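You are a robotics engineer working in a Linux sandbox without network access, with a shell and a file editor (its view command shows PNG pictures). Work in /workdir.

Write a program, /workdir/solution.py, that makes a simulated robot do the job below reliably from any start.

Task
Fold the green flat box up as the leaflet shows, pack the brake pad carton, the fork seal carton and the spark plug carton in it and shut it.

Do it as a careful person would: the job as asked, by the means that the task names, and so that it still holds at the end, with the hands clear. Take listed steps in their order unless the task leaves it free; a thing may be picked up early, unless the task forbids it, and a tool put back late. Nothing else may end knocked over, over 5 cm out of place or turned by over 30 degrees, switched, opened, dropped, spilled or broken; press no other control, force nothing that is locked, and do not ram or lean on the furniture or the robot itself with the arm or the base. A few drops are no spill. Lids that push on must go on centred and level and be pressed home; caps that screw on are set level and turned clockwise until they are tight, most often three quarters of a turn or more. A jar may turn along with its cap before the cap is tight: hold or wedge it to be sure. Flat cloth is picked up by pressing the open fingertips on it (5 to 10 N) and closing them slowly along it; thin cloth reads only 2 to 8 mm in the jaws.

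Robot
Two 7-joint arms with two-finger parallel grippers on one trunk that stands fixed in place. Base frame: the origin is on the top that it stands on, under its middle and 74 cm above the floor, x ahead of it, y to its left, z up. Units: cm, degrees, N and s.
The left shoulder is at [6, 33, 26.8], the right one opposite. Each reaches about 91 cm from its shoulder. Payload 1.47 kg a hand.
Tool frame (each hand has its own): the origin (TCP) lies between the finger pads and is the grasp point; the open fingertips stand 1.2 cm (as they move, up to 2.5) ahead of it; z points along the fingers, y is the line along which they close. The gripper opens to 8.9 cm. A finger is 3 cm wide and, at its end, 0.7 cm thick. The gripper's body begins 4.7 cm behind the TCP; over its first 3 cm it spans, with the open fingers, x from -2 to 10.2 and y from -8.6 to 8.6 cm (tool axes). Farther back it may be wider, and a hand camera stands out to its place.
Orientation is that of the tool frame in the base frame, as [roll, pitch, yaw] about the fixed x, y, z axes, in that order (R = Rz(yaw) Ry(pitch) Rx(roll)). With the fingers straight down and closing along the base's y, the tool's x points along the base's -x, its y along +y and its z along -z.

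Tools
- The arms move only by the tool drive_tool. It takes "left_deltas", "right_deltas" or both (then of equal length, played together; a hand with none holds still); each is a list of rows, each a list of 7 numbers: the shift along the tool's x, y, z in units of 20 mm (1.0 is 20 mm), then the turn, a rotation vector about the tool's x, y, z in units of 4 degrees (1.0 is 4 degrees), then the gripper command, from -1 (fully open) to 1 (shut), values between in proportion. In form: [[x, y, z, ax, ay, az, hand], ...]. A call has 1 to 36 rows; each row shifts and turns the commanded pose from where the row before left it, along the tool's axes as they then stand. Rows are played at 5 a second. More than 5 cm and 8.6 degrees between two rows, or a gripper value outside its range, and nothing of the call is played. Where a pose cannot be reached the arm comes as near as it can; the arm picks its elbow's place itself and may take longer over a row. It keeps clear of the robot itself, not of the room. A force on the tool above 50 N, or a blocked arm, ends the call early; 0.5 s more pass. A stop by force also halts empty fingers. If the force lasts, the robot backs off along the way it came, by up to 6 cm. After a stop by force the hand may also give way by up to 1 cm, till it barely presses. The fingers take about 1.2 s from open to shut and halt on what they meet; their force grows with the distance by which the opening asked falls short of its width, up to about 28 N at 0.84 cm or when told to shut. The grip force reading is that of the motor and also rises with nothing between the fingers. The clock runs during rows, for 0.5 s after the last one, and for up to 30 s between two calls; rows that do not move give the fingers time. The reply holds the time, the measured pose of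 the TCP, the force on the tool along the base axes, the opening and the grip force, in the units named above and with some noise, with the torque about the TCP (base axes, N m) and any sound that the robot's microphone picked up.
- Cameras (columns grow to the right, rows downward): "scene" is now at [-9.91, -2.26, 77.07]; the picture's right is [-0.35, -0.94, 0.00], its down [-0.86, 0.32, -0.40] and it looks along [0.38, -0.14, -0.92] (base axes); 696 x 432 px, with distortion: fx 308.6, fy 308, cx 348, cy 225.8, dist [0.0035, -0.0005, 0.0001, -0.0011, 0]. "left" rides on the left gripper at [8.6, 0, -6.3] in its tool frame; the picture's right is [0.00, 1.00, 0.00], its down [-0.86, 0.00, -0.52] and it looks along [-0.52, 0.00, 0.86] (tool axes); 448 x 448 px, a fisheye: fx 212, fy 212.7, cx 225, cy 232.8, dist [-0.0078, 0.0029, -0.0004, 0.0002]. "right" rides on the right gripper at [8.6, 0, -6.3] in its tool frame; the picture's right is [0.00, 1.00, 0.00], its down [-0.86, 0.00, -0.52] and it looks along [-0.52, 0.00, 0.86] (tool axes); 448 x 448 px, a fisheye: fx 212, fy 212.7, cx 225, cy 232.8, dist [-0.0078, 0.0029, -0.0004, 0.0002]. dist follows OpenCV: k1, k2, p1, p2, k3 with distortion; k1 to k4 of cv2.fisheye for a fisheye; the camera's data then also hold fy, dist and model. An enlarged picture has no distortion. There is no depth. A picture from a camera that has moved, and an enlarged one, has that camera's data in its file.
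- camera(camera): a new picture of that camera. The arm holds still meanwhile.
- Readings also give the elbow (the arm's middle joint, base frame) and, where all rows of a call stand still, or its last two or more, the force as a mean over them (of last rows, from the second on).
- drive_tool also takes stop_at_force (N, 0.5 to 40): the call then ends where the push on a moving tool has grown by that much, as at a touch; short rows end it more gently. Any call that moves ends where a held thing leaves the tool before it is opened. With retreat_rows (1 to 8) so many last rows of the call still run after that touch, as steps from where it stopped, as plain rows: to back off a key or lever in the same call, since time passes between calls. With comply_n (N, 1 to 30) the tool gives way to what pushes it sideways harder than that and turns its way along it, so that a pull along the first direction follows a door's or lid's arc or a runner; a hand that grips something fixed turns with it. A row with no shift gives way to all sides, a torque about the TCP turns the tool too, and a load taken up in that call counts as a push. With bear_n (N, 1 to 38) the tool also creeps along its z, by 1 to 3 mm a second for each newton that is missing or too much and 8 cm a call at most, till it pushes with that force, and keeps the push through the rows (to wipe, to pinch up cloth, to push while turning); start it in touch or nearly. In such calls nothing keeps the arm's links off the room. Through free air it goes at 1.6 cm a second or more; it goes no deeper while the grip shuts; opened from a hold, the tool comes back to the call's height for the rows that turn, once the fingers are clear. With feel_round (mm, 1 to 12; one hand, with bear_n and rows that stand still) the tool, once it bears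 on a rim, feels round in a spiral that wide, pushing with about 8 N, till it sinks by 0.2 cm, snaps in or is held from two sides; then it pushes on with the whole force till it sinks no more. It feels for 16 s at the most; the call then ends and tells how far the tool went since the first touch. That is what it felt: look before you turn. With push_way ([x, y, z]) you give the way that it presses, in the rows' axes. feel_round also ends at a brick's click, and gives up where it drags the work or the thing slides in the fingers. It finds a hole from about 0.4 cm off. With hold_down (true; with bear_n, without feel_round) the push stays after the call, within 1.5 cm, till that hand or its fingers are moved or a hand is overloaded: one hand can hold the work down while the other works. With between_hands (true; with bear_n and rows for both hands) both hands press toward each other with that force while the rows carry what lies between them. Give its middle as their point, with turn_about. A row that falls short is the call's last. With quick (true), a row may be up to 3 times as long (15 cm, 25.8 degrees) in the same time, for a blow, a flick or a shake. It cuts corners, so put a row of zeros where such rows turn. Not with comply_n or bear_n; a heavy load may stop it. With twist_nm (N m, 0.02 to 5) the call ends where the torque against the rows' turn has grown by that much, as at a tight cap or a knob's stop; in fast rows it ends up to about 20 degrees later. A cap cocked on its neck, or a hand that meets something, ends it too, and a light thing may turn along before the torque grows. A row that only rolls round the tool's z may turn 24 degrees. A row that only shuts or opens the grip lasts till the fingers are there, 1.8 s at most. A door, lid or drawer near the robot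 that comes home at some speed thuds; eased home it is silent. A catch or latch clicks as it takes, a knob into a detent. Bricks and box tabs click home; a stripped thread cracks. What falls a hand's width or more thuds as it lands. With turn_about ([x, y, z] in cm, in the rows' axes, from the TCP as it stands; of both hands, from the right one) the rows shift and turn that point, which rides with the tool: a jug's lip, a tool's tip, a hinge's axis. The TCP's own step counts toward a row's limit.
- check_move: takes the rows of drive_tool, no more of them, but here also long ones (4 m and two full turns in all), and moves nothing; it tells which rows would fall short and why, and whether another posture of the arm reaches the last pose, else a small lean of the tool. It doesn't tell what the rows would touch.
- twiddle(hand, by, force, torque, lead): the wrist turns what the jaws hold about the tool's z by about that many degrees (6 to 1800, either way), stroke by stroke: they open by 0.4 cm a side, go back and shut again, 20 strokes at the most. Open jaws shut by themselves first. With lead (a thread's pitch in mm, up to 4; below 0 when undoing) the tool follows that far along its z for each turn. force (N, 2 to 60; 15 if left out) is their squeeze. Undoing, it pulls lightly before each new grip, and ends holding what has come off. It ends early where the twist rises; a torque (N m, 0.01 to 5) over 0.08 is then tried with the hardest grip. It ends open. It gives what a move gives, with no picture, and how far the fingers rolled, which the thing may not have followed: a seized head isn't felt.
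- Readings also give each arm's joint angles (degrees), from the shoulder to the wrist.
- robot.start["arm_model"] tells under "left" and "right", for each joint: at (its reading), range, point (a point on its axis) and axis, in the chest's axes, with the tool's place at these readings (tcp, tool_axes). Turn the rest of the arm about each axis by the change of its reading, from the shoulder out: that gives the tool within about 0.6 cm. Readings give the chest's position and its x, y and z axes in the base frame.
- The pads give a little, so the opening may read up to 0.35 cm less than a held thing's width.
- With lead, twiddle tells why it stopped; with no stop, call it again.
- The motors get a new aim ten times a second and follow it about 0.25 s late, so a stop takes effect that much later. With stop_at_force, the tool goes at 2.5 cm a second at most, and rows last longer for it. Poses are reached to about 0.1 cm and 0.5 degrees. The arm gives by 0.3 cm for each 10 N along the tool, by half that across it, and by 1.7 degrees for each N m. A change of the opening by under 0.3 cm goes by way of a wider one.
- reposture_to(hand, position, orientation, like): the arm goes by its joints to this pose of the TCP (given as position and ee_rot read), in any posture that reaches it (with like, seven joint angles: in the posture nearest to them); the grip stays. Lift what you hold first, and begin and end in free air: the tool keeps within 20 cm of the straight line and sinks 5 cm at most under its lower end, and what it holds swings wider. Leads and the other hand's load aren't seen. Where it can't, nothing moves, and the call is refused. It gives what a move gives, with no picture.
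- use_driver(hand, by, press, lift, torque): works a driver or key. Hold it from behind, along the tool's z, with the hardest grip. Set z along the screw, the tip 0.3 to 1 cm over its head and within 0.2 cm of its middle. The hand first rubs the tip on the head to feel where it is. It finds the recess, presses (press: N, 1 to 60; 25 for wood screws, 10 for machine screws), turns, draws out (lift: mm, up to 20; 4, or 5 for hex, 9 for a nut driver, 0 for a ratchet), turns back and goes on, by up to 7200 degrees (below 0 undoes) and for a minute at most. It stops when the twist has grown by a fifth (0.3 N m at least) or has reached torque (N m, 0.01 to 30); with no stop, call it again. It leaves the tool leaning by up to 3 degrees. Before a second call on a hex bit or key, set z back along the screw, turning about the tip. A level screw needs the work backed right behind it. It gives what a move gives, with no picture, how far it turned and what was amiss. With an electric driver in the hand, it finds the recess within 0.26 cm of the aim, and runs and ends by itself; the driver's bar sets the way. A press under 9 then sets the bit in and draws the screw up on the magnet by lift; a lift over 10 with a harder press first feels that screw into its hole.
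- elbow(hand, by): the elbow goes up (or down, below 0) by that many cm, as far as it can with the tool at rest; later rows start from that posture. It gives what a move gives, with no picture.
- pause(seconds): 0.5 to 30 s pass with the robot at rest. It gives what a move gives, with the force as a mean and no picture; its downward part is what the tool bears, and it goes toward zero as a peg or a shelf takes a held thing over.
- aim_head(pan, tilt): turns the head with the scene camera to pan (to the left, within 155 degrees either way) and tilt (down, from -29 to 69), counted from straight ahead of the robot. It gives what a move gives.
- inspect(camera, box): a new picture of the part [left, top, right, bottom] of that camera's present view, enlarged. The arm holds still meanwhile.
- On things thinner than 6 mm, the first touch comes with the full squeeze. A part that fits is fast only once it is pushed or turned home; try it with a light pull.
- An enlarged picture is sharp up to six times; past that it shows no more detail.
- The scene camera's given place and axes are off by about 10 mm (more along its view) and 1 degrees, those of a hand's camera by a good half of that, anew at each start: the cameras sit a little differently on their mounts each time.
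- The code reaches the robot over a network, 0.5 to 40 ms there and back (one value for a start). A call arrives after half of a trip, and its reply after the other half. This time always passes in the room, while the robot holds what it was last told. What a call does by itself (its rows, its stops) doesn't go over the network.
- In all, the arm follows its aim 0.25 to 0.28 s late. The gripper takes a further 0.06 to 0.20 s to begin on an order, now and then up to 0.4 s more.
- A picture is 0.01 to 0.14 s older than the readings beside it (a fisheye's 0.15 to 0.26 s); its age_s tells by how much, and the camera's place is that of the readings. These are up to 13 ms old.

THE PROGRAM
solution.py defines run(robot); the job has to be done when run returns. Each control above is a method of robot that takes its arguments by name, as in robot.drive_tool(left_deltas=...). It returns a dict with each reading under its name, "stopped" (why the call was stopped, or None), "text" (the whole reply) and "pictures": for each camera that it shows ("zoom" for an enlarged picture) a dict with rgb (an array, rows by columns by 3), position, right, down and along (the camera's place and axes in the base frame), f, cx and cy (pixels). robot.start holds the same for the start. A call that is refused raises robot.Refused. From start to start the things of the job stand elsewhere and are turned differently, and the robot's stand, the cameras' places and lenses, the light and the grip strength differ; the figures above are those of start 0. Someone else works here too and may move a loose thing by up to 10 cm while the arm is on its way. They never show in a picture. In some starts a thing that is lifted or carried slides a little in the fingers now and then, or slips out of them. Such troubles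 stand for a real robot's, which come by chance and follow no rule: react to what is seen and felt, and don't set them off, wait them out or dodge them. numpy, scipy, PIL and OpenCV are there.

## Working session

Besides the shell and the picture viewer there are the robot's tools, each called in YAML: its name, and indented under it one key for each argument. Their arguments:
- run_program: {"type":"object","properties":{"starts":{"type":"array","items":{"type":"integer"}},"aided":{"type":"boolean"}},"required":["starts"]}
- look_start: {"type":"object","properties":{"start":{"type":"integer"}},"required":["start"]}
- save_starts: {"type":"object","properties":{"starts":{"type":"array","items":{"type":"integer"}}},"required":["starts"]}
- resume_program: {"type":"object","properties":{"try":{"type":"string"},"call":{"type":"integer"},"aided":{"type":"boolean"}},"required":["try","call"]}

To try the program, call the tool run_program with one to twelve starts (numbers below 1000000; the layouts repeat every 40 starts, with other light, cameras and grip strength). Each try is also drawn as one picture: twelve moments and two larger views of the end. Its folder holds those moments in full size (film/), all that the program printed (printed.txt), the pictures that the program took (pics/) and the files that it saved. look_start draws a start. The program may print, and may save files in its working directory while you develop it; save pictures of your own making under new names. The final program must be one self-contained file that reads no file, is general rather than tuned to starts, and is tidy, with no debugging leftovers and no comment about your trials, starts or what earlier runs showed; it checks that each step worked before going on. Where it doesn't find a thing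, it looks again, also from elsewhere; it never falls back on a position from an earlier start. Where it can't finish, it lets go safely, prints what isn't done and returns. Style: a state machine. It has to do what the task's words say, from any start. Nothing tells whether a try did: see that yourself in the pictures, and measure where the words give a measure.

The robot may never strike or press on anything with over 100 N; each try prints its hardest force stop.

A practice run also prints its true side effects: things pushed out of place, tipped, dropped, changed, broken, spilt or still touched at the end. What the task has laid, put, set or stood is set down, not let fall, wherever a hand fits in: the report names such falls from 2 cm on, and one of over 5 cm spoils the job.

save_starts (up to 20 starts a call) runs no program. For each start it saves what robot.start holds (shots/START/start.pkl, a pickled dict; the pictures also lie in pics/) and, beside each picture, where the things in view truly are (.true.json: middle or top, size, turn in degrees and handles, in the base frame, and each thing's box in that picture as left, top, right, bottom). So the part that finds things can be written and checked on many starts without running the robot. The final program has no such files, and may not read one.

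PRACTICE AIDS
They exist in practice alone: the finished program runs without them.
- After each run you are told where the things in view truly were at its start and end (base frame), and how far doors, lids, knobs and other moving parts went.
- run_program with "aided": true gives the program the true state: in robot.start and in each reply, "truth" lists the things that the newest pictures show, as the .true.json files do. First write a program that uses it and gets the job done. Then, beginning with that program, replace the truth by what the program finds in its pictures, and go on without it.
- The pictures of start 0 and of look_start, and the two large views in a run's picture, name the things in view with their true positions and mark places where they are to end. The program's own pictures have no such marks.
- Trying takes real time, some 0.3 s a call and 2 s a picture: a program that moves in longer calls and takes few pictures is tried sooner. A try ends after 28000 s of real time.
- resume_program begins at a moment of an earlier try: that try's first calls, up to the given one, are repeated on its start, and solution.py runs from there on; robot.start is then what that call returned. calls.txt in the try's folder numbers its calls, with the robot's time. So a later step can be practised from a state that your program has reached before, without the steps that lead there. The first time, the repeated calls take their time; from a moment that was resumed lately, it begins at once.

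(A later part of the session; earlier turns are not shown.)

run_program:
  starts: [12,0,23,7,9,16,31,1,5]
  aided: true

```text
start 12: the program ran to its end; ended at 44 s after 27 calls; force stops 0; side effects: none; picture: runs/060_start12/film.png
truly, at the start (base frame, cm): green flat box middle [64.2, 49.3, 0.2], turned 6.0 degrees; brake pad carton middle [39.4, 27.8, 1.1], turned -144.0 degrees; green flat box inside top [64.1, 49.5, 0.3], turned 6.0 degrees; fork seal carton middle [43.5, 44.0, 1.0], turned 59.0 degrees; spark plug carton middle [53.8, 24.9, 1.2], turned 116.0 degrees; green flat box left side middle [52.2, 48.1, 0.2], turned to 0.0 degrees (shut 90.0, open 0.0); green flat box left back ear middle [51.1, 58.5, 0.2], turned to 0.0 degrees (shut 90.0, open 0.0); green flat box left front ear middle [53.3, 37.4, 0.2], turned to -0.0 degrees (shut 90.0, open 0.0); green flat box left lid wing middle [51.0, 69.0, 0.2], turned to 0.0 degrees (shut 90.0, open 0.0); green flat box back wall middle [63.1, 59.8, 0.2], turned to -0.0 degrees (shut 90.0, open 0.0); box leaflet middle [33.1, 76.9, 13.3], turned 46.0 degrees; green flat box front wall middle [65.3, 38.8, 0.2], turned to -0.0 degrees (shut 90.0, open 0.0); green flat box wall top middle [65.5, 36.1, 0.2], turned to -0.0 degrees (shut 90.0, open 0.0); green flat box inner wall middle [65.8, 33.4, 0.2], turned to 0.0 degrees (shut 90.0, open 0.0); green flat box lid middle [62.0, 69.8, 0.2], turned to 0.0 degrees (shut 90.0, open 0.0); green flat box right side middle [76.2, 50.6, 0.2], turned to 0.0 degrees (shut 90.0, open 0.0)
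truly, at the end (base frame, cm): brake pad carton middle [39.4, 27.8, 1.1], turned -144.0 degrees; fork seal carton middle [43.5, 44.0, 1.0], turned 59.0 degrees; spark plug carton middle [53.8, 24.9, 1.2], turned 116.0 degrees
truly, parts that move: green flat box left side turns from 90 (shut) to 0 (open) degrees: 0 at the start, 0 to 0 on the way, 0 at the end; green flat box left back ear turns from 90 (shut) to 0 (open) degrees: 0 at the start, 0 to 0 on the way, 0 at the end; green flat box left front ear turns from 90 (shut) to 0 (open) degrees: -0 at the start, -0 to -0 on the way, -0 at the end; green flat box left lid wing turns from 90 (shut) to 0 (open) degrees: 0 at the start, 0 to 0 on the way, 0 at the end; green flat box back wall turns from 90 (shut) to 0 (open) degrees: -0 at the start, -0 to -0 on the way, -0 at the end; green flat box front wall turns from 90 (shut) to 0 (open) degrees: -0 at the start, -0 to -0 on the way, -0 at the end; green flat box wall top turns from 90 (shut) to 0 (open) degrees: -0 at the start, -0 to -0 on the way, -0 at the end; green flat box inner wall turns from 90 (shut) to 0 (open) degrees: 0 at the start, 0 to 0 on the way, 0 at the end

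start 0: the program ran to its end; ended at 9 s after 4 calls; force stops 0; side effects: none; picture: runs/060_start0/film.png
truly, at the start (base frame, cm): green flat box middle [25.7, -28.0, 0.2], turned -58.0 degrees; brake pad carton middle [20.3, -5.2, 1.1], turned -177.0 degrees; green flat box inside top [25.8, -27.9, 0.3], turned -58.0 degrees; fork seal carton middle [21.6, 7.3, 1.0], turned 25.0 degrees; spark plug carton middle [7.7, -10.0, 1.2], turned -66.0 degrees; box leaflet middle [56.0, 2.9, 13.3], turned -45.0 degrees; green flat box left lid wing middle [37.5, -7.4, 0.2], turned to 0.0 degrees (shut 90.0, open 0.0); green flat box lid middle [43.1, -17.0, 0.2], turned to 0.0 degrees (shut 90.0, open 0.0); green flat box left back ear middle [28.1, -12.2, 0.2], turned to 0.0 degrees (shut 90.0, open 0.0); green flat box lid flap middle [51.2, -11.8, 0.2], turned to 0.0 degrees (shut 90.0, open 0.0); green flat box back wall middle [34.6, -22.3, 0.2], turned to -0.0 degrees (shut 90.0, open 0.0); green flat box right side middle [32.1, -38.2, 0.2], turned to 0.0 degrees (shut 90.0, open 0.0); green flat box right back ear middle [41.0, -32.5, 0.2], turned to 0.0 degrees (shut 90.0, open 0.0); green flat box right lid wing middle [49.3, -26.1, 0.2], turned to 0.0 degrees (shut 90.0, open 0.0); green flat box left side middle [19.2, -17.8, 0.2], turned to 0.0 degrees (shut 90.0, open 0.0); green flat box right front ear middle [23.0, -43.9, 0.2], turned to -0.0 degrees (shut 90.0, open 0.0)
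truly, at the end (base frame, cm): green flat box middle [25.7, -28.0, 0.2], turned -58.0 degrees; brake pad carton middle [20.3, -5.2, 1.1], turned -177.0 degrees; green flat box inside top [25.8, -27.9, 0.3], turned -58.0 degrees; fork seal carton middle [21.6, 7.3, 1.0], turned 25.0 degrees; spark plug carton middle [7.7, -10.0, 1.2], turned -66.0 degrees; box leaflet middle [56.0, 2.9, 13.3], turned -45.0 degrees; green flat box left lid wing middle [37.5, -7.4, 0.2], turned to 0.0 degrees (shut 90.0, open 0.0); green flat box lid middle [43.1, -17.0, 0.2], turned to 0.0 degrees (shut 90.0, open 0.0); green flat box left back ear middle [28.1, -12.2, 0.2], turned to 0.0 degrees (shut 90.0, open 0.0); green flat box lid flap middle [51.2, -11.8, 0.2], turned to 0.0 degrees (shut 90.0, open 0.0); green flat box back wall middle [34.6, -22.3, 0.2], turned to -0.0 degrees (shut 90.0, open 0.0); green flat box right side middle [32.1, -38.2, 0.2], turned to 0.0 degrees (shut 90.0, open 0.0); green flat box right back ear middle [41.0, -32.5, 0.2], turned to 0.0 degrees (shut 90.0, open 0.0); green flat box right lid wing middle [49.3, -26.1, 0.2], turned to 0.0 degrees (shut 90.0, open 0.0); green flat box left side middle [19.2, -17.8, 0.2], turned to 0.0 degrees (shut 90.0, open 0.0); green flat box right front ear middle [23.0, -43.9, 0.2], turned to -0.0 degrees (shut 90.0, open 0.0)
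truly, parts that move: green flat box left lid wing turns from 90 (shut) to 0 (open) degrees: 0 at the start, 0 to 0 on the way, 0 at the end; green flat box lid turns from 90 (shut) to 0 (open) degrees: 0 at the start, 0 to 0 on the way, 0 at the end; green flat box left back ear turns from 90 (shut) to 0 (open) degrees: 0 at the start, 0 to 0 on the way, 0 at the end; green flat box lid flap turns from 90 (shut) to 0 (open) degrees: 0 at the start, 0 to 0 on the way, 0 at the end; green flat box back wall turns from 90 (shut) to 0 (open) degrees: -0 at the start, -0 to -0 on the way, -0 at the end; green flat box right side turns from 90 (shut) to 0 (open) degrees: 0 at the start, 0 to 0 on the way, 0 at the end; green flat box right back ear turns from 90 (shut) to 0 (open) degrees: 0 at the start, 0 to 0 on the way, 0 at the end; green flat box right lid wing turns from 90 (shut) to 0 (open) degrees: 0 at the start, 0 to 0 on the way, 0 at the end

start 23: the program ran to its end; ended at 9 s after 4 calls; force stops 0; side effects: none; picture: runs/060_start23/film.png
truly, at the start (base frame, cm): green flat box middle [29.4, -33.4, 0.2], turned -34.0 degrees; brake pad carton middle [25.3, 3.2, 1.1], turned 61.0 degrees; green flat box inside top [29.4, -33.2, 0.3], turned -34.0 degrees; fork seal carton middle [8.9, -15.7, 1.0], turned -144.0 degrees; spark plug carton middle [12.0, -7.8, 1.2], turned -28.0 degrees; box leaflet middle [55.4, 0.6, 13.3], turned -41.0 degrees; green flat box lid flap middle [46.1, -8.2, 0.2], turned to 0.0 degrees (shut 90.0, open 0.0); green flat box lid middle [40.8, -16.2, 0.2], turned to 0.0 degrees (shut 90.0, open 0.0); green flat box right front ear middle [33.4, -49.0, 0.2], turned to -0.0 degrees (shut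 90.0, open 0.0); green flat box left lid wing middle [31.8, -9.8, 0.2], turned to 0.0 degrees (shut 90.0, open 0.0); green flat box right lid wing middle [50.2, -22.1, 0.2], turned to 0.0 degrees (shut 90.0, open 0.0); green flat box right side middle [39.4, -40.1, 0.2], turned to 0.0 degrees (shut 90.0, open 0.0); green flat box back wall middle [35.2, -24.6, 0.2], turned to -0.0 degrees (shut 90.0, open 0.0); green flat box front wall middle [23.5, -42.2, 0.2], turned to -0.0 degrees (shut 90.0, open 0.0); green flat box left back ear middle [25.2, -18.0, 0.2], turned to 0.0 degrees (shut 90.0, open 0.0); green flat box wall top middle [22.0, -44.5, 0.2], turned to -0.0 degrees (shut 90.0, open 0.0)
truly, at the end (base frame, cm): green flat box middle [29.4, -33.4, 0.2], turned -34.0 degrees; brake pad carton middle [25.3, 3.2, 1.1], turned 61.0 degrees; green flat box inside top [29.4, -33.2, 0.3], turned -34.0 degrees; fork seal carton middle [8.9, -15.7, 1.0], turned -144.0 degrees; spark plug carton middle [12.0, -7.8, 1.2], turned -28.0 degrees; box leaflet middle [55.4, 0.6, 13.3], turned -41.0 degrees; green flat box lid flap middle [46.1, -8.2, 0.2], turned to 0.0 degrees (shut 90.0, open 0.0); green flat box lid middle [40.8, -16.2, 0.2], turned to 0.0 degrees (shut 90.0, open 0.0); green flat box right front ear middle [33.4, -49.0, 0.2], turned to -0.0 degrees (shut 90.0, open 0.0); green flat box left lid wing middle [31.8, -9.8, 0.2], turned to 0.0 degrees (shut 90.0, open 0.0); green flat box right lid wing middle [50.2, -22.1, 0.2], turned to 0.0 degrees (shut 90.0, open 0.0); green flat box right side middle [39.4, -40.1, 0.2], turned to 0.0 degrees (shut 90.0, open 0.0); green flat box back wall middle [35.2, -24.6, 0.2], turned to -0.0 degrees (shut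 90.0, open 0.0); green flat box front wall middle [23.5, -42.2, 0.2], turned to -0.0 degrees (shut 90.0, open 0.0); green flat box left back ear middle [25.2, -18.0, 0.2], turned to 0.0 degrees (shut 90.0, open 0.0); green flat box wall top middle [22.0, -44.5, 0.2], turned to -0.0 degrees (shut 90.0, open 0.0)
truly, parts that move: green flat box lid flap turns from 90 (shut) to 0 (open) degrees: 0 at the start, 0 to 0 on the way, 0 at the end; green flat box lid turns from 90 (shut) to 0 (open) degrees: 0 at the start, 0 to 0 on the way, 0 at the end; green flat box right front ear turns from 90 (shut) to 0 (open) degrees: -0 at the start, -0 to -0 on the way, -0 at the end; green flat box left lid wing turns from 90 (shut) to 0 (open) degrees: 0 at the start, 0 to 0 on the way, 0 at the end; green flat box right lid wing turns from 90 (shut) to 0 (open) degrees: 0 at the start, 0 to 0 on the way, 0 at the end; green flat box right side turns from 90 (shut) to 0 (open) degrees: 0 at the start, 0 to 0 on the way, 0 at the end; green flat box back wall turns from 90 (shut) to 0 (open) degrees: -0 at the start, -0 to -0 on the way, -0 at the end; green flat box front wall turns from 90 (shut) to 0 (open) degrees: -0 at the start, -0 to -0 on the way, -0 at the end

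start 7: the program ran to its end; ended at 9 s after 4 calls; force stops 0; side effects: none; picture: runs/060_start7/film.png
truly, at the start (base frame, cm): green flat box middle [29.7, 40.5, 0.2], turned 124.0 degrees; brake pad carton middle [34.6, 10.1, 1.1], turned -21.0 degrees; green flat box inside top [29.6, 40.4, 0.3], turned 124.0 degrees; fork seal carton middle [13.0, 8.7, 1.0], turned 113.0 degrees; spark plug carton middle [23.5, 3.4, 1.2], turned -145.0 degrees; green flat box right front ear middle [32.0, 56.5, 0.2], turned to -0.0 degrees (shut 90.0, open 0.0); green flat box front wall middle [38.5, 46.4, 0.2], turned to -0.0 degrees (shut 90.0, open 0.0); green flat box wall top middle [40.8, 47.9, 0.2], turned to -0.0 degrees (shut 90.0, open 0.0); green flat box inner wall middle [43.1, 49.4, 0.2], turned to 0.0 degrees (shut 90.0, open 0.0); green flat box right side middle [23.0, 50.5, 0.2], turned to 0.0 degrees (shut 90.0, open 0.0); green flat box left front ear middle [45.4, 36.4, 0.2], turned to -0.0 degrees (shut 90.0, open 0.0); green flat box left side middle [36.4, 30.5, 0.2], turned to 0.0 degrees (shut 90.0, open 0.0); green flat box right back ear middle [14.3, 44.7, 0.2], turned to 0.0 degrees (shut 90.0, open 0.0); green flat box back wall middle [20.9, 34.6, 0.2], turned to -0.0 degrees (shut 90.0, open 0.0); green flat box left back ear middle [27.7, 24.6, 0.2], turned to 0.0 degrees (shut 90.0, open 0.0)
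truly, at the end (base frame, cm): green flat box middle [29.7, 40.5, 0.2], turned 124.0 degrees; brake pad carton middle [34.6, 10.1, 1.1], turned -21.0 degrees; green flat box inside top [29.6, 40.4, 0.3], turned 124.0 degrees; fork seal carton middle [13.0, 8.7, 1.0], turned 113.0 degrees; spark plug carton middle [23.5, 3.4, 1.2], turned -145.0 degrees; green flat box right front ear middle [32.0, 56.5, 0.2], turned to -0.0 degrees (shut 90.0, open 0.0); green flat box front wall middle [38.5, 46.4, 0.2], turned to -0.0 degrees (shut 90.0, open 0.0); green flat box wall top middle [40.8, 47.9, 0.2], turned to -0.0 degrees (shut 90.0, open 0.0); green flat box inner wall middle [43.1, 49.4, 0.2], turned to 0.0 degrees (shut 90.0, open 0.0); green flat box right side middle [23.0, 50.5, 0.2], turned to 0.0 degrees (shut 90.0, open 0.0); green flat box left front ear middle [45.4, 36.4, 0.2], turned to -0.0 degrees (shut 90.0, open 0.0); green flat box left side middle [36.4, 30.5, 0.2], turned to 0.0 degrees (shut 90.0, open 0.0); green flat box right back ear middle [14.3, 44.7, 0.2], turned to 0.0 degrees (shut 90.0, open 0.0); green flat box back wall middle [20.9, 34.6, 0.2], turned to -0.0 degrees (shut 90.0, open 0.0); green flat box left back ear middle [27.7, 24.6, 0.2], turned to 0.0 degrees (shut 90.0, open 0.0)
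truly, parts that move: green flat box right front ear turns from 90 (shut) to 0 (open) degrees: -0 at the start, -0 to -0 on the way, -0 at the end; green flat box front wall turns from 90 (shut) to 0 (open) degrees: -0 at the start, -0 to -0 on the way, -0 at the end; green flat box wall top turns from 90 (shut) to 0 (open) degrees: -0 at the start, -0 to -0 on the way, -0 at the end; green flat box inner wall turns from 90 (shut) to 0 (open) degrees: 0 at the start, 0 to 0 on the way, 0 at the end; green flat box right side turns from 90 (shut) to 0 (open) degrees: 0 at the start, 0 to 0 on the way, 0 at the end; green flat box left front ear turns from 90 (shut) to 0 (open) degrees: -0 at the start, -0 to -0 on the way, -0 at the end; green flat box left side turns from 90 (shut) to 0 (open) degrees: 0 at the start, 0 to 0 on the way, 0 at the end; green flat box right back ear turns from 90 (shut) to 0 (open) degrees: 0 at the start, 0 to 0 on the way, 0 at the end

start 9: the program ran to its end; ended at 9 s after 4 calls; force stops 0; side effects: none; picture: runs/060_start9/film.png
truly, at the start (base frame, cm): green flat box middle [25.5, 42.3, 0.2], turned 58.0 degrees; brake pad carton middle [32.8, 13.6, 1.1], turned -35.0 degrees; green flat box inside top [25.4, 42.4, 0.3], turned 58.0 degrees; fork seal carton middle [4.8, 11.7, 1.0], turned -44.0 degrees; spark plug carton middle [24.2, 0.7, 1.2], turned -148.0 degrees; green flat box right front ear middle [41.1, 46.8, 0.2], turned to -0.0 degrees (shut 90.0, open 0.0); green flat box right side middle [32.0, 52.5, 0.2], turned to 0.0 degrees (shut 90.0, open 0.0); green flat box front wall middle [34.5, 36.7, 0.2], turned to -0.0 degrees (shut 90.0, open 0.0); green flat box right back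 ear middle [23.1, 58.1, 0.2], turned to 0.0 degrees (shut 90.0, open 0.0); green flat box wall top middle [36.8, 35.2, 0.2], turned to -0.0 degrees (shut 90.0, open 0.0); green flat box inner wall middle [39.1, 33.8, 0.2], turned to -0.0 degrees (shut 90.0, open 0.0); green flat box left front ear middle [28.2, 26.4, 0.2], turned to -0.0 degrees (shut 90.0, open 0.0); green flat box back wall middle [16.6, 47.9, 0.2], turned to -0.0 degrees (shut 90.0, open 0.0); green flat box right lid wing middle [13.7, 62.8, 0.2], turned to 0.0 degrees (shut 90.0, open 0.0)
truly, at the end (base frame, cm): green flat box middle [25.5, 42.3, 0.2], turned 58.0 degrees; brake pad carton middle [32.8, 13.6, 1.1], turned -35.0 degrees; green flat box inside top [25.4, 42.4, 0.3], turned 58.0 degrees; fork seal carton middle [4.8, 11.7, 1.0], turned -44.0 degrees; spark plug carton middle [24.2, 0.7, 1.2], turned -148.0 degrees; green flat box right front ear middle [41.1, 46.8, 0.2], turned to -0.0 degrees (shut 90.0, open 0.0); green flat box right side middle [32.0, 52.5, 0.2], turned to 0.0 degrees (shut 90.0, open 0.0); green flat box front wall middle [34.5, 36.7, 0.2], turned to -0.0 degrees (shut 90.0, open 0.0); green flat box right back ear middle [23.1, 58.1, 0.2], turned to 0.0 degrees (shut 90.0, open 0.0); green flat box wall top middle [36.8, 35.2, 0.2], turned to -0.0 degrees (shut 90.0, open 0.0); green flat box inner wall middle [39.1, 33.8, 0.2], turned to -0.0 degrees (shut 90.0, open 0.0); green flat box left front ear middle [28.2, 26.4, 0.2], turned to -0.0 degrees (shut 90.0, open 0.0); green flat box back wall middle [16.6, 47.9, 0.2], turned to -0.0 degrees (shut 90.0, open 0.0); green flat box right lid wing middle [13.7, 62.8, 0.2], turned to 0.0 degrees (shut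 90.0, open 0.0)
truly, parts that move: green flat box right front ear turns from 90 (shut) to 0 (open) degrees: -0 at the start, -0 to -0 on the way, -0 at the end; green flat box right side turns from 90 (shut) to 0 (open) degrees: 0 at the start, 0 to 0 on the way, 0 at the end; green flat box front wall turns from 90 (shut) to 0 (open) degrees: -0 at the start, -0 to -0 on the way, -0 at the end; green flat box right back ear turns from 90 (shut) to 0 (open) degrees: 0 at the start, 0 to 0 on the way, 0 at the end; green flat box wall top turns from 90 (shut) to 0 (open) degrees: -0 at the start, -0 to -0 on the way, -0 at the end; green flat box inner wall turns from 90 (shut) to 0 (open) degrees: -0 at the start, -0 to -0 on the way, -0 at the end; green flat box left front ear turns from 90 (shut) to 0 (open) degrees: -0 at the start, -0 to -0 on the way, -0 at the end; green flat box back wall turns from 90 (shut) to 0 (open) degrees: -0 at the start, -0 to -0 on the way, -0 at the end

start 16: the program ran to its end; ended at 9 s after 4 calls; force stops 0; side effects: none; picture: runs/060_start16/film.png
truly, at the start (base frame, cm): green flat box middle [31.8, 18.5, 0.2], turned 62.0 degrees; brake pad carton middle [25.7, -7.5, 1.1], turned -91.0 degrees; green flat box inside top [31.7, 18.6, 0.3], turned 62.0 degrees; fork seal carton middle [9.4, 2.2, 1.0], turned -58.0 degrees; spark plug carton middle [11.0, -6.0, 1.2], turned -2.0 degrees; green flat box right side middle [37.5, 29.2, 0.2], turned to 0.0 degrees (shut 90.0, open 0.0); green flat box right back ear middle [28.2, 34.1, 0.2], turned to 0.0 degrees (shut 90.0, open 0.0); green flat box right front ear middle [47.0, 24.1, 0.2], turned to -0.0 degrees (shut 90.0, open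 0.0); green flat box left front ear middle [35.7, 2.8, 0.2], turned to -0.0 degrees (shut 90.0, open 0.0); green flat box front wall middle [41.2, 13.5, 0.2], turned to -0.0 degrees (shut 90.0, open 0.0); green flat box back wall middle [22.5, 23.5, 0.2], turned to -0.0 degrees (shut 90.0, open 0.0); green flat box wall top middle [43.6, 12.2, 0.2], turned to -0.0 degrees (shut 90.0, open 0.0); green flat box inner wall middle [46.0, 11.0, 0.2], turned to -0.0 degrees (shut 90.0, open 0.0); green flat box left side middle [26.2, 7.9, 0.2], turned to 0.0 degrees (shut 90.0, open 0.0); green flat box right lid wing middle [18.6, 38.1, 0.2], turned to 0.0 degrees (shut 90.0, open 0.0); green flat box lid middle [13.6, 28.2, 0.2], turned to 0.0 degrees (shut 90.0, open 0.0)
truly, at the end (base frame, cm): green flat box middle [31.8, 18.5, 0.2], turned 62.0 degrees; brake pad carton middle [25.7, -7.5, 1.1], turned -91.0 degrees; green flat box inside top [31.7, 18.6, 0.3], turned 62.0 degrees; fork seal carton middle [9.4, 2.2, 1.0], turned -58.0 degrees; spark plug carton middle [11.0, -6.0, 1.2], turned -2.0 degrees; green flat box right side middle [37.5, 29.2, 0.2], turned to 0.0 degrees (shut 90.0, open 0.0); green flat box right back ear middle [28.2, 34.1, 0.2], turned to 0.0 degrees (shut 90.0, open 0.0); green flat box right front ear middle [47.0, 24.1, 0.2], turned to -0.0 degrees (shut 90.0, open 0.0); green flat box left front ear middle [35.7, 2.8, 0.2], turned to -0.0 degrees (shut 90.0, open 0.0); green flat box front wall middle [41.2, 13.5, 0.2], turned to -0.0 degrees (shut 90.0, open 0.0); green flat box back wall middle [22.5, 23.5, 0.2], turned to -0.0 degrees (shut 90.0, open 0.0); green flat box wall top middle [43.6, 12.2, 0.2], turned to -0.0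 degrees (shut 90.0, open 0.0); green flat box inner wall middle [46.0, 11.0, 0.2], turned to -0.0 degrees (shut 90.0, open 0.0); green flat box left side middle [26.2, 7.9, 0.2], turned to 0.0 degrees (shut 90.0, open 0.0); green flat box right lid wing middle [18.6, 38.1, 0.2], turned to 0.0 degrees (shut 90.0, open 0.0); green flat box lid middle [13.6, 28.2, 0.2], turned to 0.0 degrees (shut 90.0, open 0.0)
truly, parts that move: green flat box right side turns from 90 (shut) to 0 (open) degrees: 0 at the start, 0 to 0 on the way, 0 at the end; green flat box right back ear turns from 90 (shut) to 0 (open) degrees: 0 at the start, 0 to 0 on the way, 0 at the end; green flat box right front ear turns from 90 (shut) to 0 (open) degrees: -0 at the start, -0 to -0 on the way, -0 at the end; green flat box left front ear turns from 90 (shut) to 0 (open) degrees: -0 at the start, -0 to -0 on the way, -0 at the end; green flat box front wall turns from 90 (shut) to 0 (open) degrees: -0 at the start, -0 to -0 on the way, -0 at the end; green flat box back wall turns from 90 (shut) to 0 (open) degrees: -0 at the start, -0 to -0 on the way, -0 at the end; green flat box wall top turns from 90 (shut) to 0 (open) degrees: -0 at the start, -0 to -0 on the way, -0 at the end; green flat box inner wall turns from 90 (shut) to 0 (open) degrees: -0 at the start, -0 to -0 on the way, -0 at the end

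start 31: the program ran to its end; ended at 9 s after 4 calls; force stops 0; side effects: none; picture: runs/060_start31/film.png
truly, at the start (base frame, cm): green flat box middle [30.4, 18.9, 0.2], turned 92.0 degrees; brake pad carton middle [18.0, -13.8, 1.1], turned 179.0 degrees; green flat box inside top [30.2, 18.9, 0.3], turned 92.0 degrees; fork seal carton middle [0.4, -9.8, 1.0], turned -66.0 degrees; spark plug carton middle [31.1, -3.7, 1.2], turned 71.0 degrees; green flat box front wall middle [41.0, 19.3, 0.2], turned to -0.0 degrees (shut 90.0, open 0.0); green flat box right front ear middle [40.6, 31.4, 0.2], turned to -0.0 degrees (shut 90.0, open 0.0); green flat box wall top middle [43.7, 19.4, 0.2], turned to -0.0 degrees (shut 90.0, open 0.0); green flat box left front ear middle [41.6, 7.3, 0.2], turned to -0.0 degrees (shut 90.0, open 0.0); green flat box inner wall middle [46.4, 19.5, 0.2], turned to -0.0 degrees (shut 90.0, open 0.0); green flat box right side middle [29.9, 30.9, 0.2], turned to 0.0 degrees (shut 90.0, open 0.0); green flat box left side middle [30.9, 6.8, 0.2], turned to 0.0 degrees (shut 90.0, open 0.0); green flat box back wall middle [19.8, 18.4, 0.2], turned to -0.0 degrees (shut 90.0, open 0.0); green flat box right back ear middle [19.4, 30.5, 0.2], turned to 0.0 degrees (shut 90.0, open 0.0); green flat box left back ear middle [20.4, 6.4, 0.2], turned to 0.0 degrees (shut 90.0, open 0.0); green flat box lid middle [9.8, 18.0, 0.2], turned to 0.0 degrees (shut 90.0, open 0.0)
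truly, at the end (base frame, cm): green flat box middle [30.4, 18.9, 0.2], turned 92.0 degrees; brake pad carton middle [18.0, -13.8, 1.1], turned 179.0 degrees; green flat box inside top [30.2, 18.9, 0.3], turned 92.0 degrees; spark plug carton middle [31.1, -3.7, 1.2], turned 71.0 degrees; green flat box front wall middle [41.0, 19.3, 0.2], turned to -0.0 degrees (shut 90.0, open 0.0); green flat box right front ear middle [40.6, 31.4, 0.2], turned to -0.0 degrees (shut 90.0, open 0.0); green flat box wall top middle [43.7, 19.4, 0.2], turned to -0.0 degrees (shut 90.0, open 0.0); green flat box left front ear middle [41.6, 7.3, 0.2], turned to -0.0 degrees (shut 90.0, open 0.0); green flat box inner wall middle [46.4, 19.5, 0.2], turned to -0.0 degrees (shut 90.0, open 0.0); green flat box right side middle [29.9, 30.9, 0.2], turned to 0.0 degrees (shut 90.0, open 0.0); green flat box left side middle [30.9, 6.8, 0.2], turned to 0.0 degrees (shut 90.0, open 0.0); green flat box back wall middle [19.8, 18.4, 0.2], turned to -0.0 degrees (shut 90.0, open 0.0); green flat box right back ear middle [19.4, 30.5, 0.2], turned to 0.0 degrees (shut 90.0, open 0.0); green flat box left back ear middle [20.4, 6.4, 0.2], turned to 0.0 degrees (shut 90.0, open 0.0); green flat box lid middle [9.8, 18.0, 0.2], turned to 0.0 degrees (shut 90.0, open 0.0); green flat box right lid wing middle [9.0, 29.1, 0.2], turned to 0.0 degrees (shut 90.0, open 0.0)
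truly, parts that move: green flat box front wall turns from 90 (shut) to 0 (open) degrees: -0 at the start, -0 to -0 on the way, -0 at the end; green flat box right front ear turns from 90 (shut) to 0 (open) degrees: -0 at the start, -0 to -0 on the way, -0 at the end; green flat box wall top turns from 90 (shut) to 0 (open) degrees: -0 at the start, -0 to -0 on the way, -0 at the end; green flat box left front ear turns from 90 (shut) to 0 (open) degrees: -0 at the start, -0 to -0 on the way, -0 at the end; green flat box inner wall turns from 90 (shut) to 0 (open) degrees: -0 at the start, -0 to -0 on the way, -0 at the end; green flat box right side turns from 90 (shut) to 0 (open) degrees: 0 at the start, 0 to 0 on the way, 0 at the end; green flat box left side turns from 90 (shut) to 0 (open) degrees: 0 at the start, 0 to 0 on the way, 0 at the end; green flat box back wall turns from 90 (shut) to 0 (open) degrees: -0 at the start, -0 to -0 on the way, -0 at the end

start 1: the program ran to its end; ended at 8 s after 4 calls; force stops 0; side effects: none; picture: runs/060_start1/film.png
truly, at the start (base frame, cm): green flat box middle [52.5, -57.3, 0.2], turned -24.0 degrees; brake pad carton middle [35.6, -43.3, 1.1], turned -9.0 degrees; green flat box inside top [52.6, -57.2, 0.3], turned -24.0 degrees; fork seal carton middle [44.1, -28.9, 1.0], turned 152.0 degrees; spark plug carton middle [50.2, -21.5, 1.2], turned -156.0 degrees; green flat box left side middle [41.5, -52.4, 0.2], turned to 0.0 degrees (shut 90.0, open 0.0); green flat box left front ear middle [37.1, -62.2, 0.2], turned to -0.0 degrees (shut 90.0, open 0.0); green flat box left back ear middle [45.9, -42.8, 0.2], turned to 0.0 degrees (shut 90.0, open 0.0); green flat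 box left lid wing middle [51.1, -33.7, 0.2], turned to 0.0 degrees (shut 90.0, open 0.0); green flat box lid flap middle [65.0, -29.8, 0.2], turned to 0.0 degrees (shut 90.0, open 0.0); green flat box front wall middle [48.1, -67.0, 0.2], turned to -0.0 degrees (shut 90.0, open 0.0); green flat box back wall middle [56.9, -47.7, 0.2], turned to -0.0 degrees (shut 90.0, open 0.0); box leaflet middle [79.1, -23.4, 13.3], turned -45.0 degrees; green flat box wall top middle [47.0, -69.5, 0.2], turned to -0.0 degrees (shut 90.0, open 0.0); green flat box inner wall middle [45.9, -71.9, 0.2], turned to 0.0 degrees (shut 90.0, open 0.0); green flat box lid middle [61.0, -38.6, 0.2], turned to 0.0 degrees (shut 90.0, open 0.0)
truly, at the end (base frame, cm): green flat box middle [52.5, -57.3, 0.2], turned -24.0 degrees; brake pad carton middle [35.6, -43.3, 1.1], turned -9.0 degrees; green flat box inside top [52.6, -57.2, 0.3], turned -24.0 degrees; fork seal carton middle [44.1, -28.9, 1.0], turned 152.0 degrees; spark plug carton middle [50.2, -21.5, 1.2], turned -156.0 degrees; green flat box left side middle [41.5, -52.4, 0.2], turned to 0.0 degrees (shut 90.0, open 0.0); green flat box left front ear middle [37.1, -62.2, 0.2], turned to -0.0 degrees (shut 90.0, open 0.0); green flat box left back ear middle [45.9, -42.8, 0.2], turned to 0.0 degrees (shut 90.0, open 0.0); green flat box left lid wing middle [51.1, -33.7, 0.2], turned to 0.0 degrees (shut 90.0, open 0.0); green flat box lid flap middle [65.0, -29.8, 0.2], turned to 0.0 degrees (shut 90.0, open 0.0); green flat box front wall middle [48.1, -67.0, 0.2], turned to -0.0 degrees (shut 90.0, open 0.0); green flat box back wall middle [56.9, -47.7, 0.2], turned to -0.0 degrees (shut 90.0, open 0.0); box leaflet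 middle [79.1, -23.4, 13.3], turned -45.0 degrees; green flat box wall top middle [47.0, -69.5, 0.2], turned to -0.0 degrees (shut 90.0, open 0.0); green flat box inner wall middle [45.9, -71.9, 0.2], turned to 0.0 degrees (shut 90.0, open 0.0); green flat box lid middle [61.0, -38.6, 0.2], turned to 0.0 degrees (shut 90.0, open 0.0)
truly, parts that move: green flat box left side turns from 90 (shut) to 0 (open) degrees: 0 at the start, 0 to 0 on the way, 0 at the end; green flat box left front ear turns from 90 (shut) to 0 (open) degrees: -0 at the start, -0 to -0 on the way, -0 at the end; green flat box left back ear turns from 90 (shut) to 0 (open) degrees: 0 at the start, 0 to 0 on the way, 0 at the end; green flat box left lid wing turns from 90 (shut) to 0 (open) degrees: 0 at the start, 0 to 0 on the way, 0 at the end; green flat box lid flap turns from 90 (shut) to 0 (open) degrees: 0 at the start, 0 to 0 on the way, 0 at the end; green flat box front wall turns from 90 (shut) to 0 (open) degrees: -0 at the start, -0 to -0 on the way, -0 at the end; green flat box back wall turns from 90 (shut) to 0 (open) degrees: -0 at the start, -0 to -0 on the way, -0 at the end; green flat box wall top turns from 90 (shut) to 0 (open) degrees: -0 at the start, -0 to -0 on the way, -0 at the end

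start 5: the program ran to its end; ended at 9 s after 4 calls; force stops 0; side effects: none; picture: runs/060_start5/film.png
truly, at the start (base frame, cm): green flat box middle [45.9, -55.3, 0.2], turned -52.0 degrees; brake pad carton middle [33.1, -26.3, 1.1], turned -101.0 degrees; green flat box inside top [46.1, -55.1, 0.3], turned -52.0 degrees; fork seal carton middle [30.4, -38.4, 1.0], turned 10.0 degrees; spark plug carton middle [43.9, -29.6, 1.2], turned -137.0 degrees; green flat box left front ear middle [30.0, -52.5, 0.2], turned to -0.0 degrees (shut 90.0, open 0.0); green flat box left side middle [38.4, -45.8, 0.2], turned to 0.0 degrees (shut 90.0, open 0.0); green flat box front wall middle [37.7, -61.8, 0.2], turned to -0.0 degrees (shut 90.0, open 0.0); green flat box wall top middle [35.5, -63.5, 0.2], turned to -0.0 degrees (shut 90.0, open 0.0); green flat box inner wall middle [33.4, -65.2, 0.2], turned to 0.0 degrees (shut 90.0, open 0.0); green flat box left back ear middle [46.7, -39.3, 0.2], turned to 0.0 degrees (shut 90.0, open 0.0); box leaflet middle [67.5, -11.3, 13.3], turned -45.0 degrees; green flat box back wall middle [54.2, -48.7, 0.2], turned to -0.0 degrees (shut 90.0, open 0.0); green flat box right front ear middle [45.0, -71.4, 0.2], turned to -0.0 degrees (shut 90.0, open 0.0); green flat box right side middle [53.4, -64.7, 0.2], turned to 0.0 degrees (shut 90.0, open 0.0); green flat box right back ear middle [61.7, -58.1, 0.2], turned to 0.0 degrees (shut 90.0, open 0.0)
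truly, at the end (base frame, cm): green flat box middle [45.9, -55.3, 0.2], turned -52.0 degrees; brake pad carton middle [33.1, -26.3, 1.1], turned -101.0 degrees; green flat box inside top [46.1, -55.1, 0.3], turned -52.0 degrees; fork seal carton middle [30.4, -38.4, 1.0], turned 10.0 degrees; spark plug carton middle [43.9, -29.6, 1.2], turned -137.0 degrees; green flat box left front ear middle [30.0, -52.5, 0.2], turned to -0.0 degrees (shut 90.0, open 0.0); green flat box left side middle [38.4, -45.8, 0.2], turned to 0.0 degrees (shut 90.0, open 0.0); green flat box front wall middle [37.7, -61.8, 0.2], turned to -0.0 degrees (shut 90.0, open 0.0); green flat box wall top middle [35.5, -63.5, 0.2], turned to -0.0 degrees (shut 90.0, open 0.0); green flat box inner wall middle [33.4, -65.2, 0.2], turned to 0.0 degrees (shut 90.0, open 0.0); green flat box left back ear middle [46.7, -39.3, 0.2], turned to 0.0 degrees (shut 90.0, open 0.0); box leaflet middle [67.5, -11.3, 13.3], turned -45.0 degrees; green flat box back wall middle [54.2, -48.7, 0.2], turned to -0.0 degrees (shut 90.0, open 0.0); green flat box right front ear middle [45.0, -71.4, 0.2], turned to -0.0 degrees (shut 90.0, open 0.0); green flat box right side middle [53.4, -64.7, 0.2], turned to 0.0 degrees (shut 90.0, open 0.0); green flat box right back ear middle [61.7, -58.1, 0.2], turned to 0.0 degrees (shut 90.0, open 0.0)
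truly, parts that move: green flat box left front ear turns from 90 (shut) to 0 (open) degrees: -0 at the start, -0 to -0 on the way, -0 at the end; green flat box left side turns from 90 (shut) to 0 (open) degrees: 0 at the start, 0 to 0 on the way, 0 at the end; green flat box front wall turns from 90 (shut) to 0 (open) degrees: -0 at the start, -0 to -0 on the way, -0 at the end; green flat box wall top turns from 90 (shut) to 0 (open) degrees: -0 at the start, -0 to -0 on the way, -0 at the end; green flat box inner wall turns from 90 (shut) to 0 (open) degrees: 0 at the start, 0 to 0 on the way, 0 at the end; green flat box left back ear turns from 90 (shut) to 0 (open) degrees: 0 at the start, 0 to 0 on the way, 0 at the end; green flat box back wall turns from 90 (shut) to 0 (open) degrees: -0 at the start, -0 to -0 on the way, -0 at the end; green flat box right front ear turns from 90 (shut) to 0 (open) degrees: -0 at the start, -0 to -0 on the way, -0 at the end
```

```bash
cd /workdir; ls; wc -l src/*.py dev/*.py; ls runs | tail -20
```

```text
__pycache__
dev
old
pics
runs
shots
solution.py
src
start0
view
    90 src/a_head.py
   135 src/b_arm.py
   227 src/c_body.py
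   460 src/e_steps.py
   174 src/f_plan.py
   380 src/g_job.py
    41 dev/b1.py
    35 dev/b2.py
    16 dev/b3.py
    24 dev/cam.py
    86 dev/devjob.py
    18 dev/e1.py
    33 dev/e2.py
    31 dev/e3.py
    44 dev/e4.py
    24 dev/e5.py
    14 dev/e6.py
     7 dev/ed.py
    94 dev/fake.py
    27 dev/g1.py
    14 dev/g2.py
    32 dev/kin.py
    94 dev/lib0.py
    15 dev/mkr.py
    14 dev/mont.py
    18 dev/p1.py
    11 dev/p2.py
     7 dev/p3.py
    17 dev/p4.py
     1 dev/plan31.py
     1 dev/plan8.py
    36 dev/probe.py
    12 dev/r1.py
     7 dev/rooms.py
    10 dev/stands.py
    13 dev/t1.py
    17 dev/tplan.py
     9 dev/truth.py
  2288 total
057_start48
057_start73
057_start8
057_start88
058_start113
058_start33
058_start48
058_start73
058_start8
058_start88
059_start8
060_start0
060_start1
060_start12
060_start16
060_start23
060_start31
060_start5
060_start7
060_start9
```

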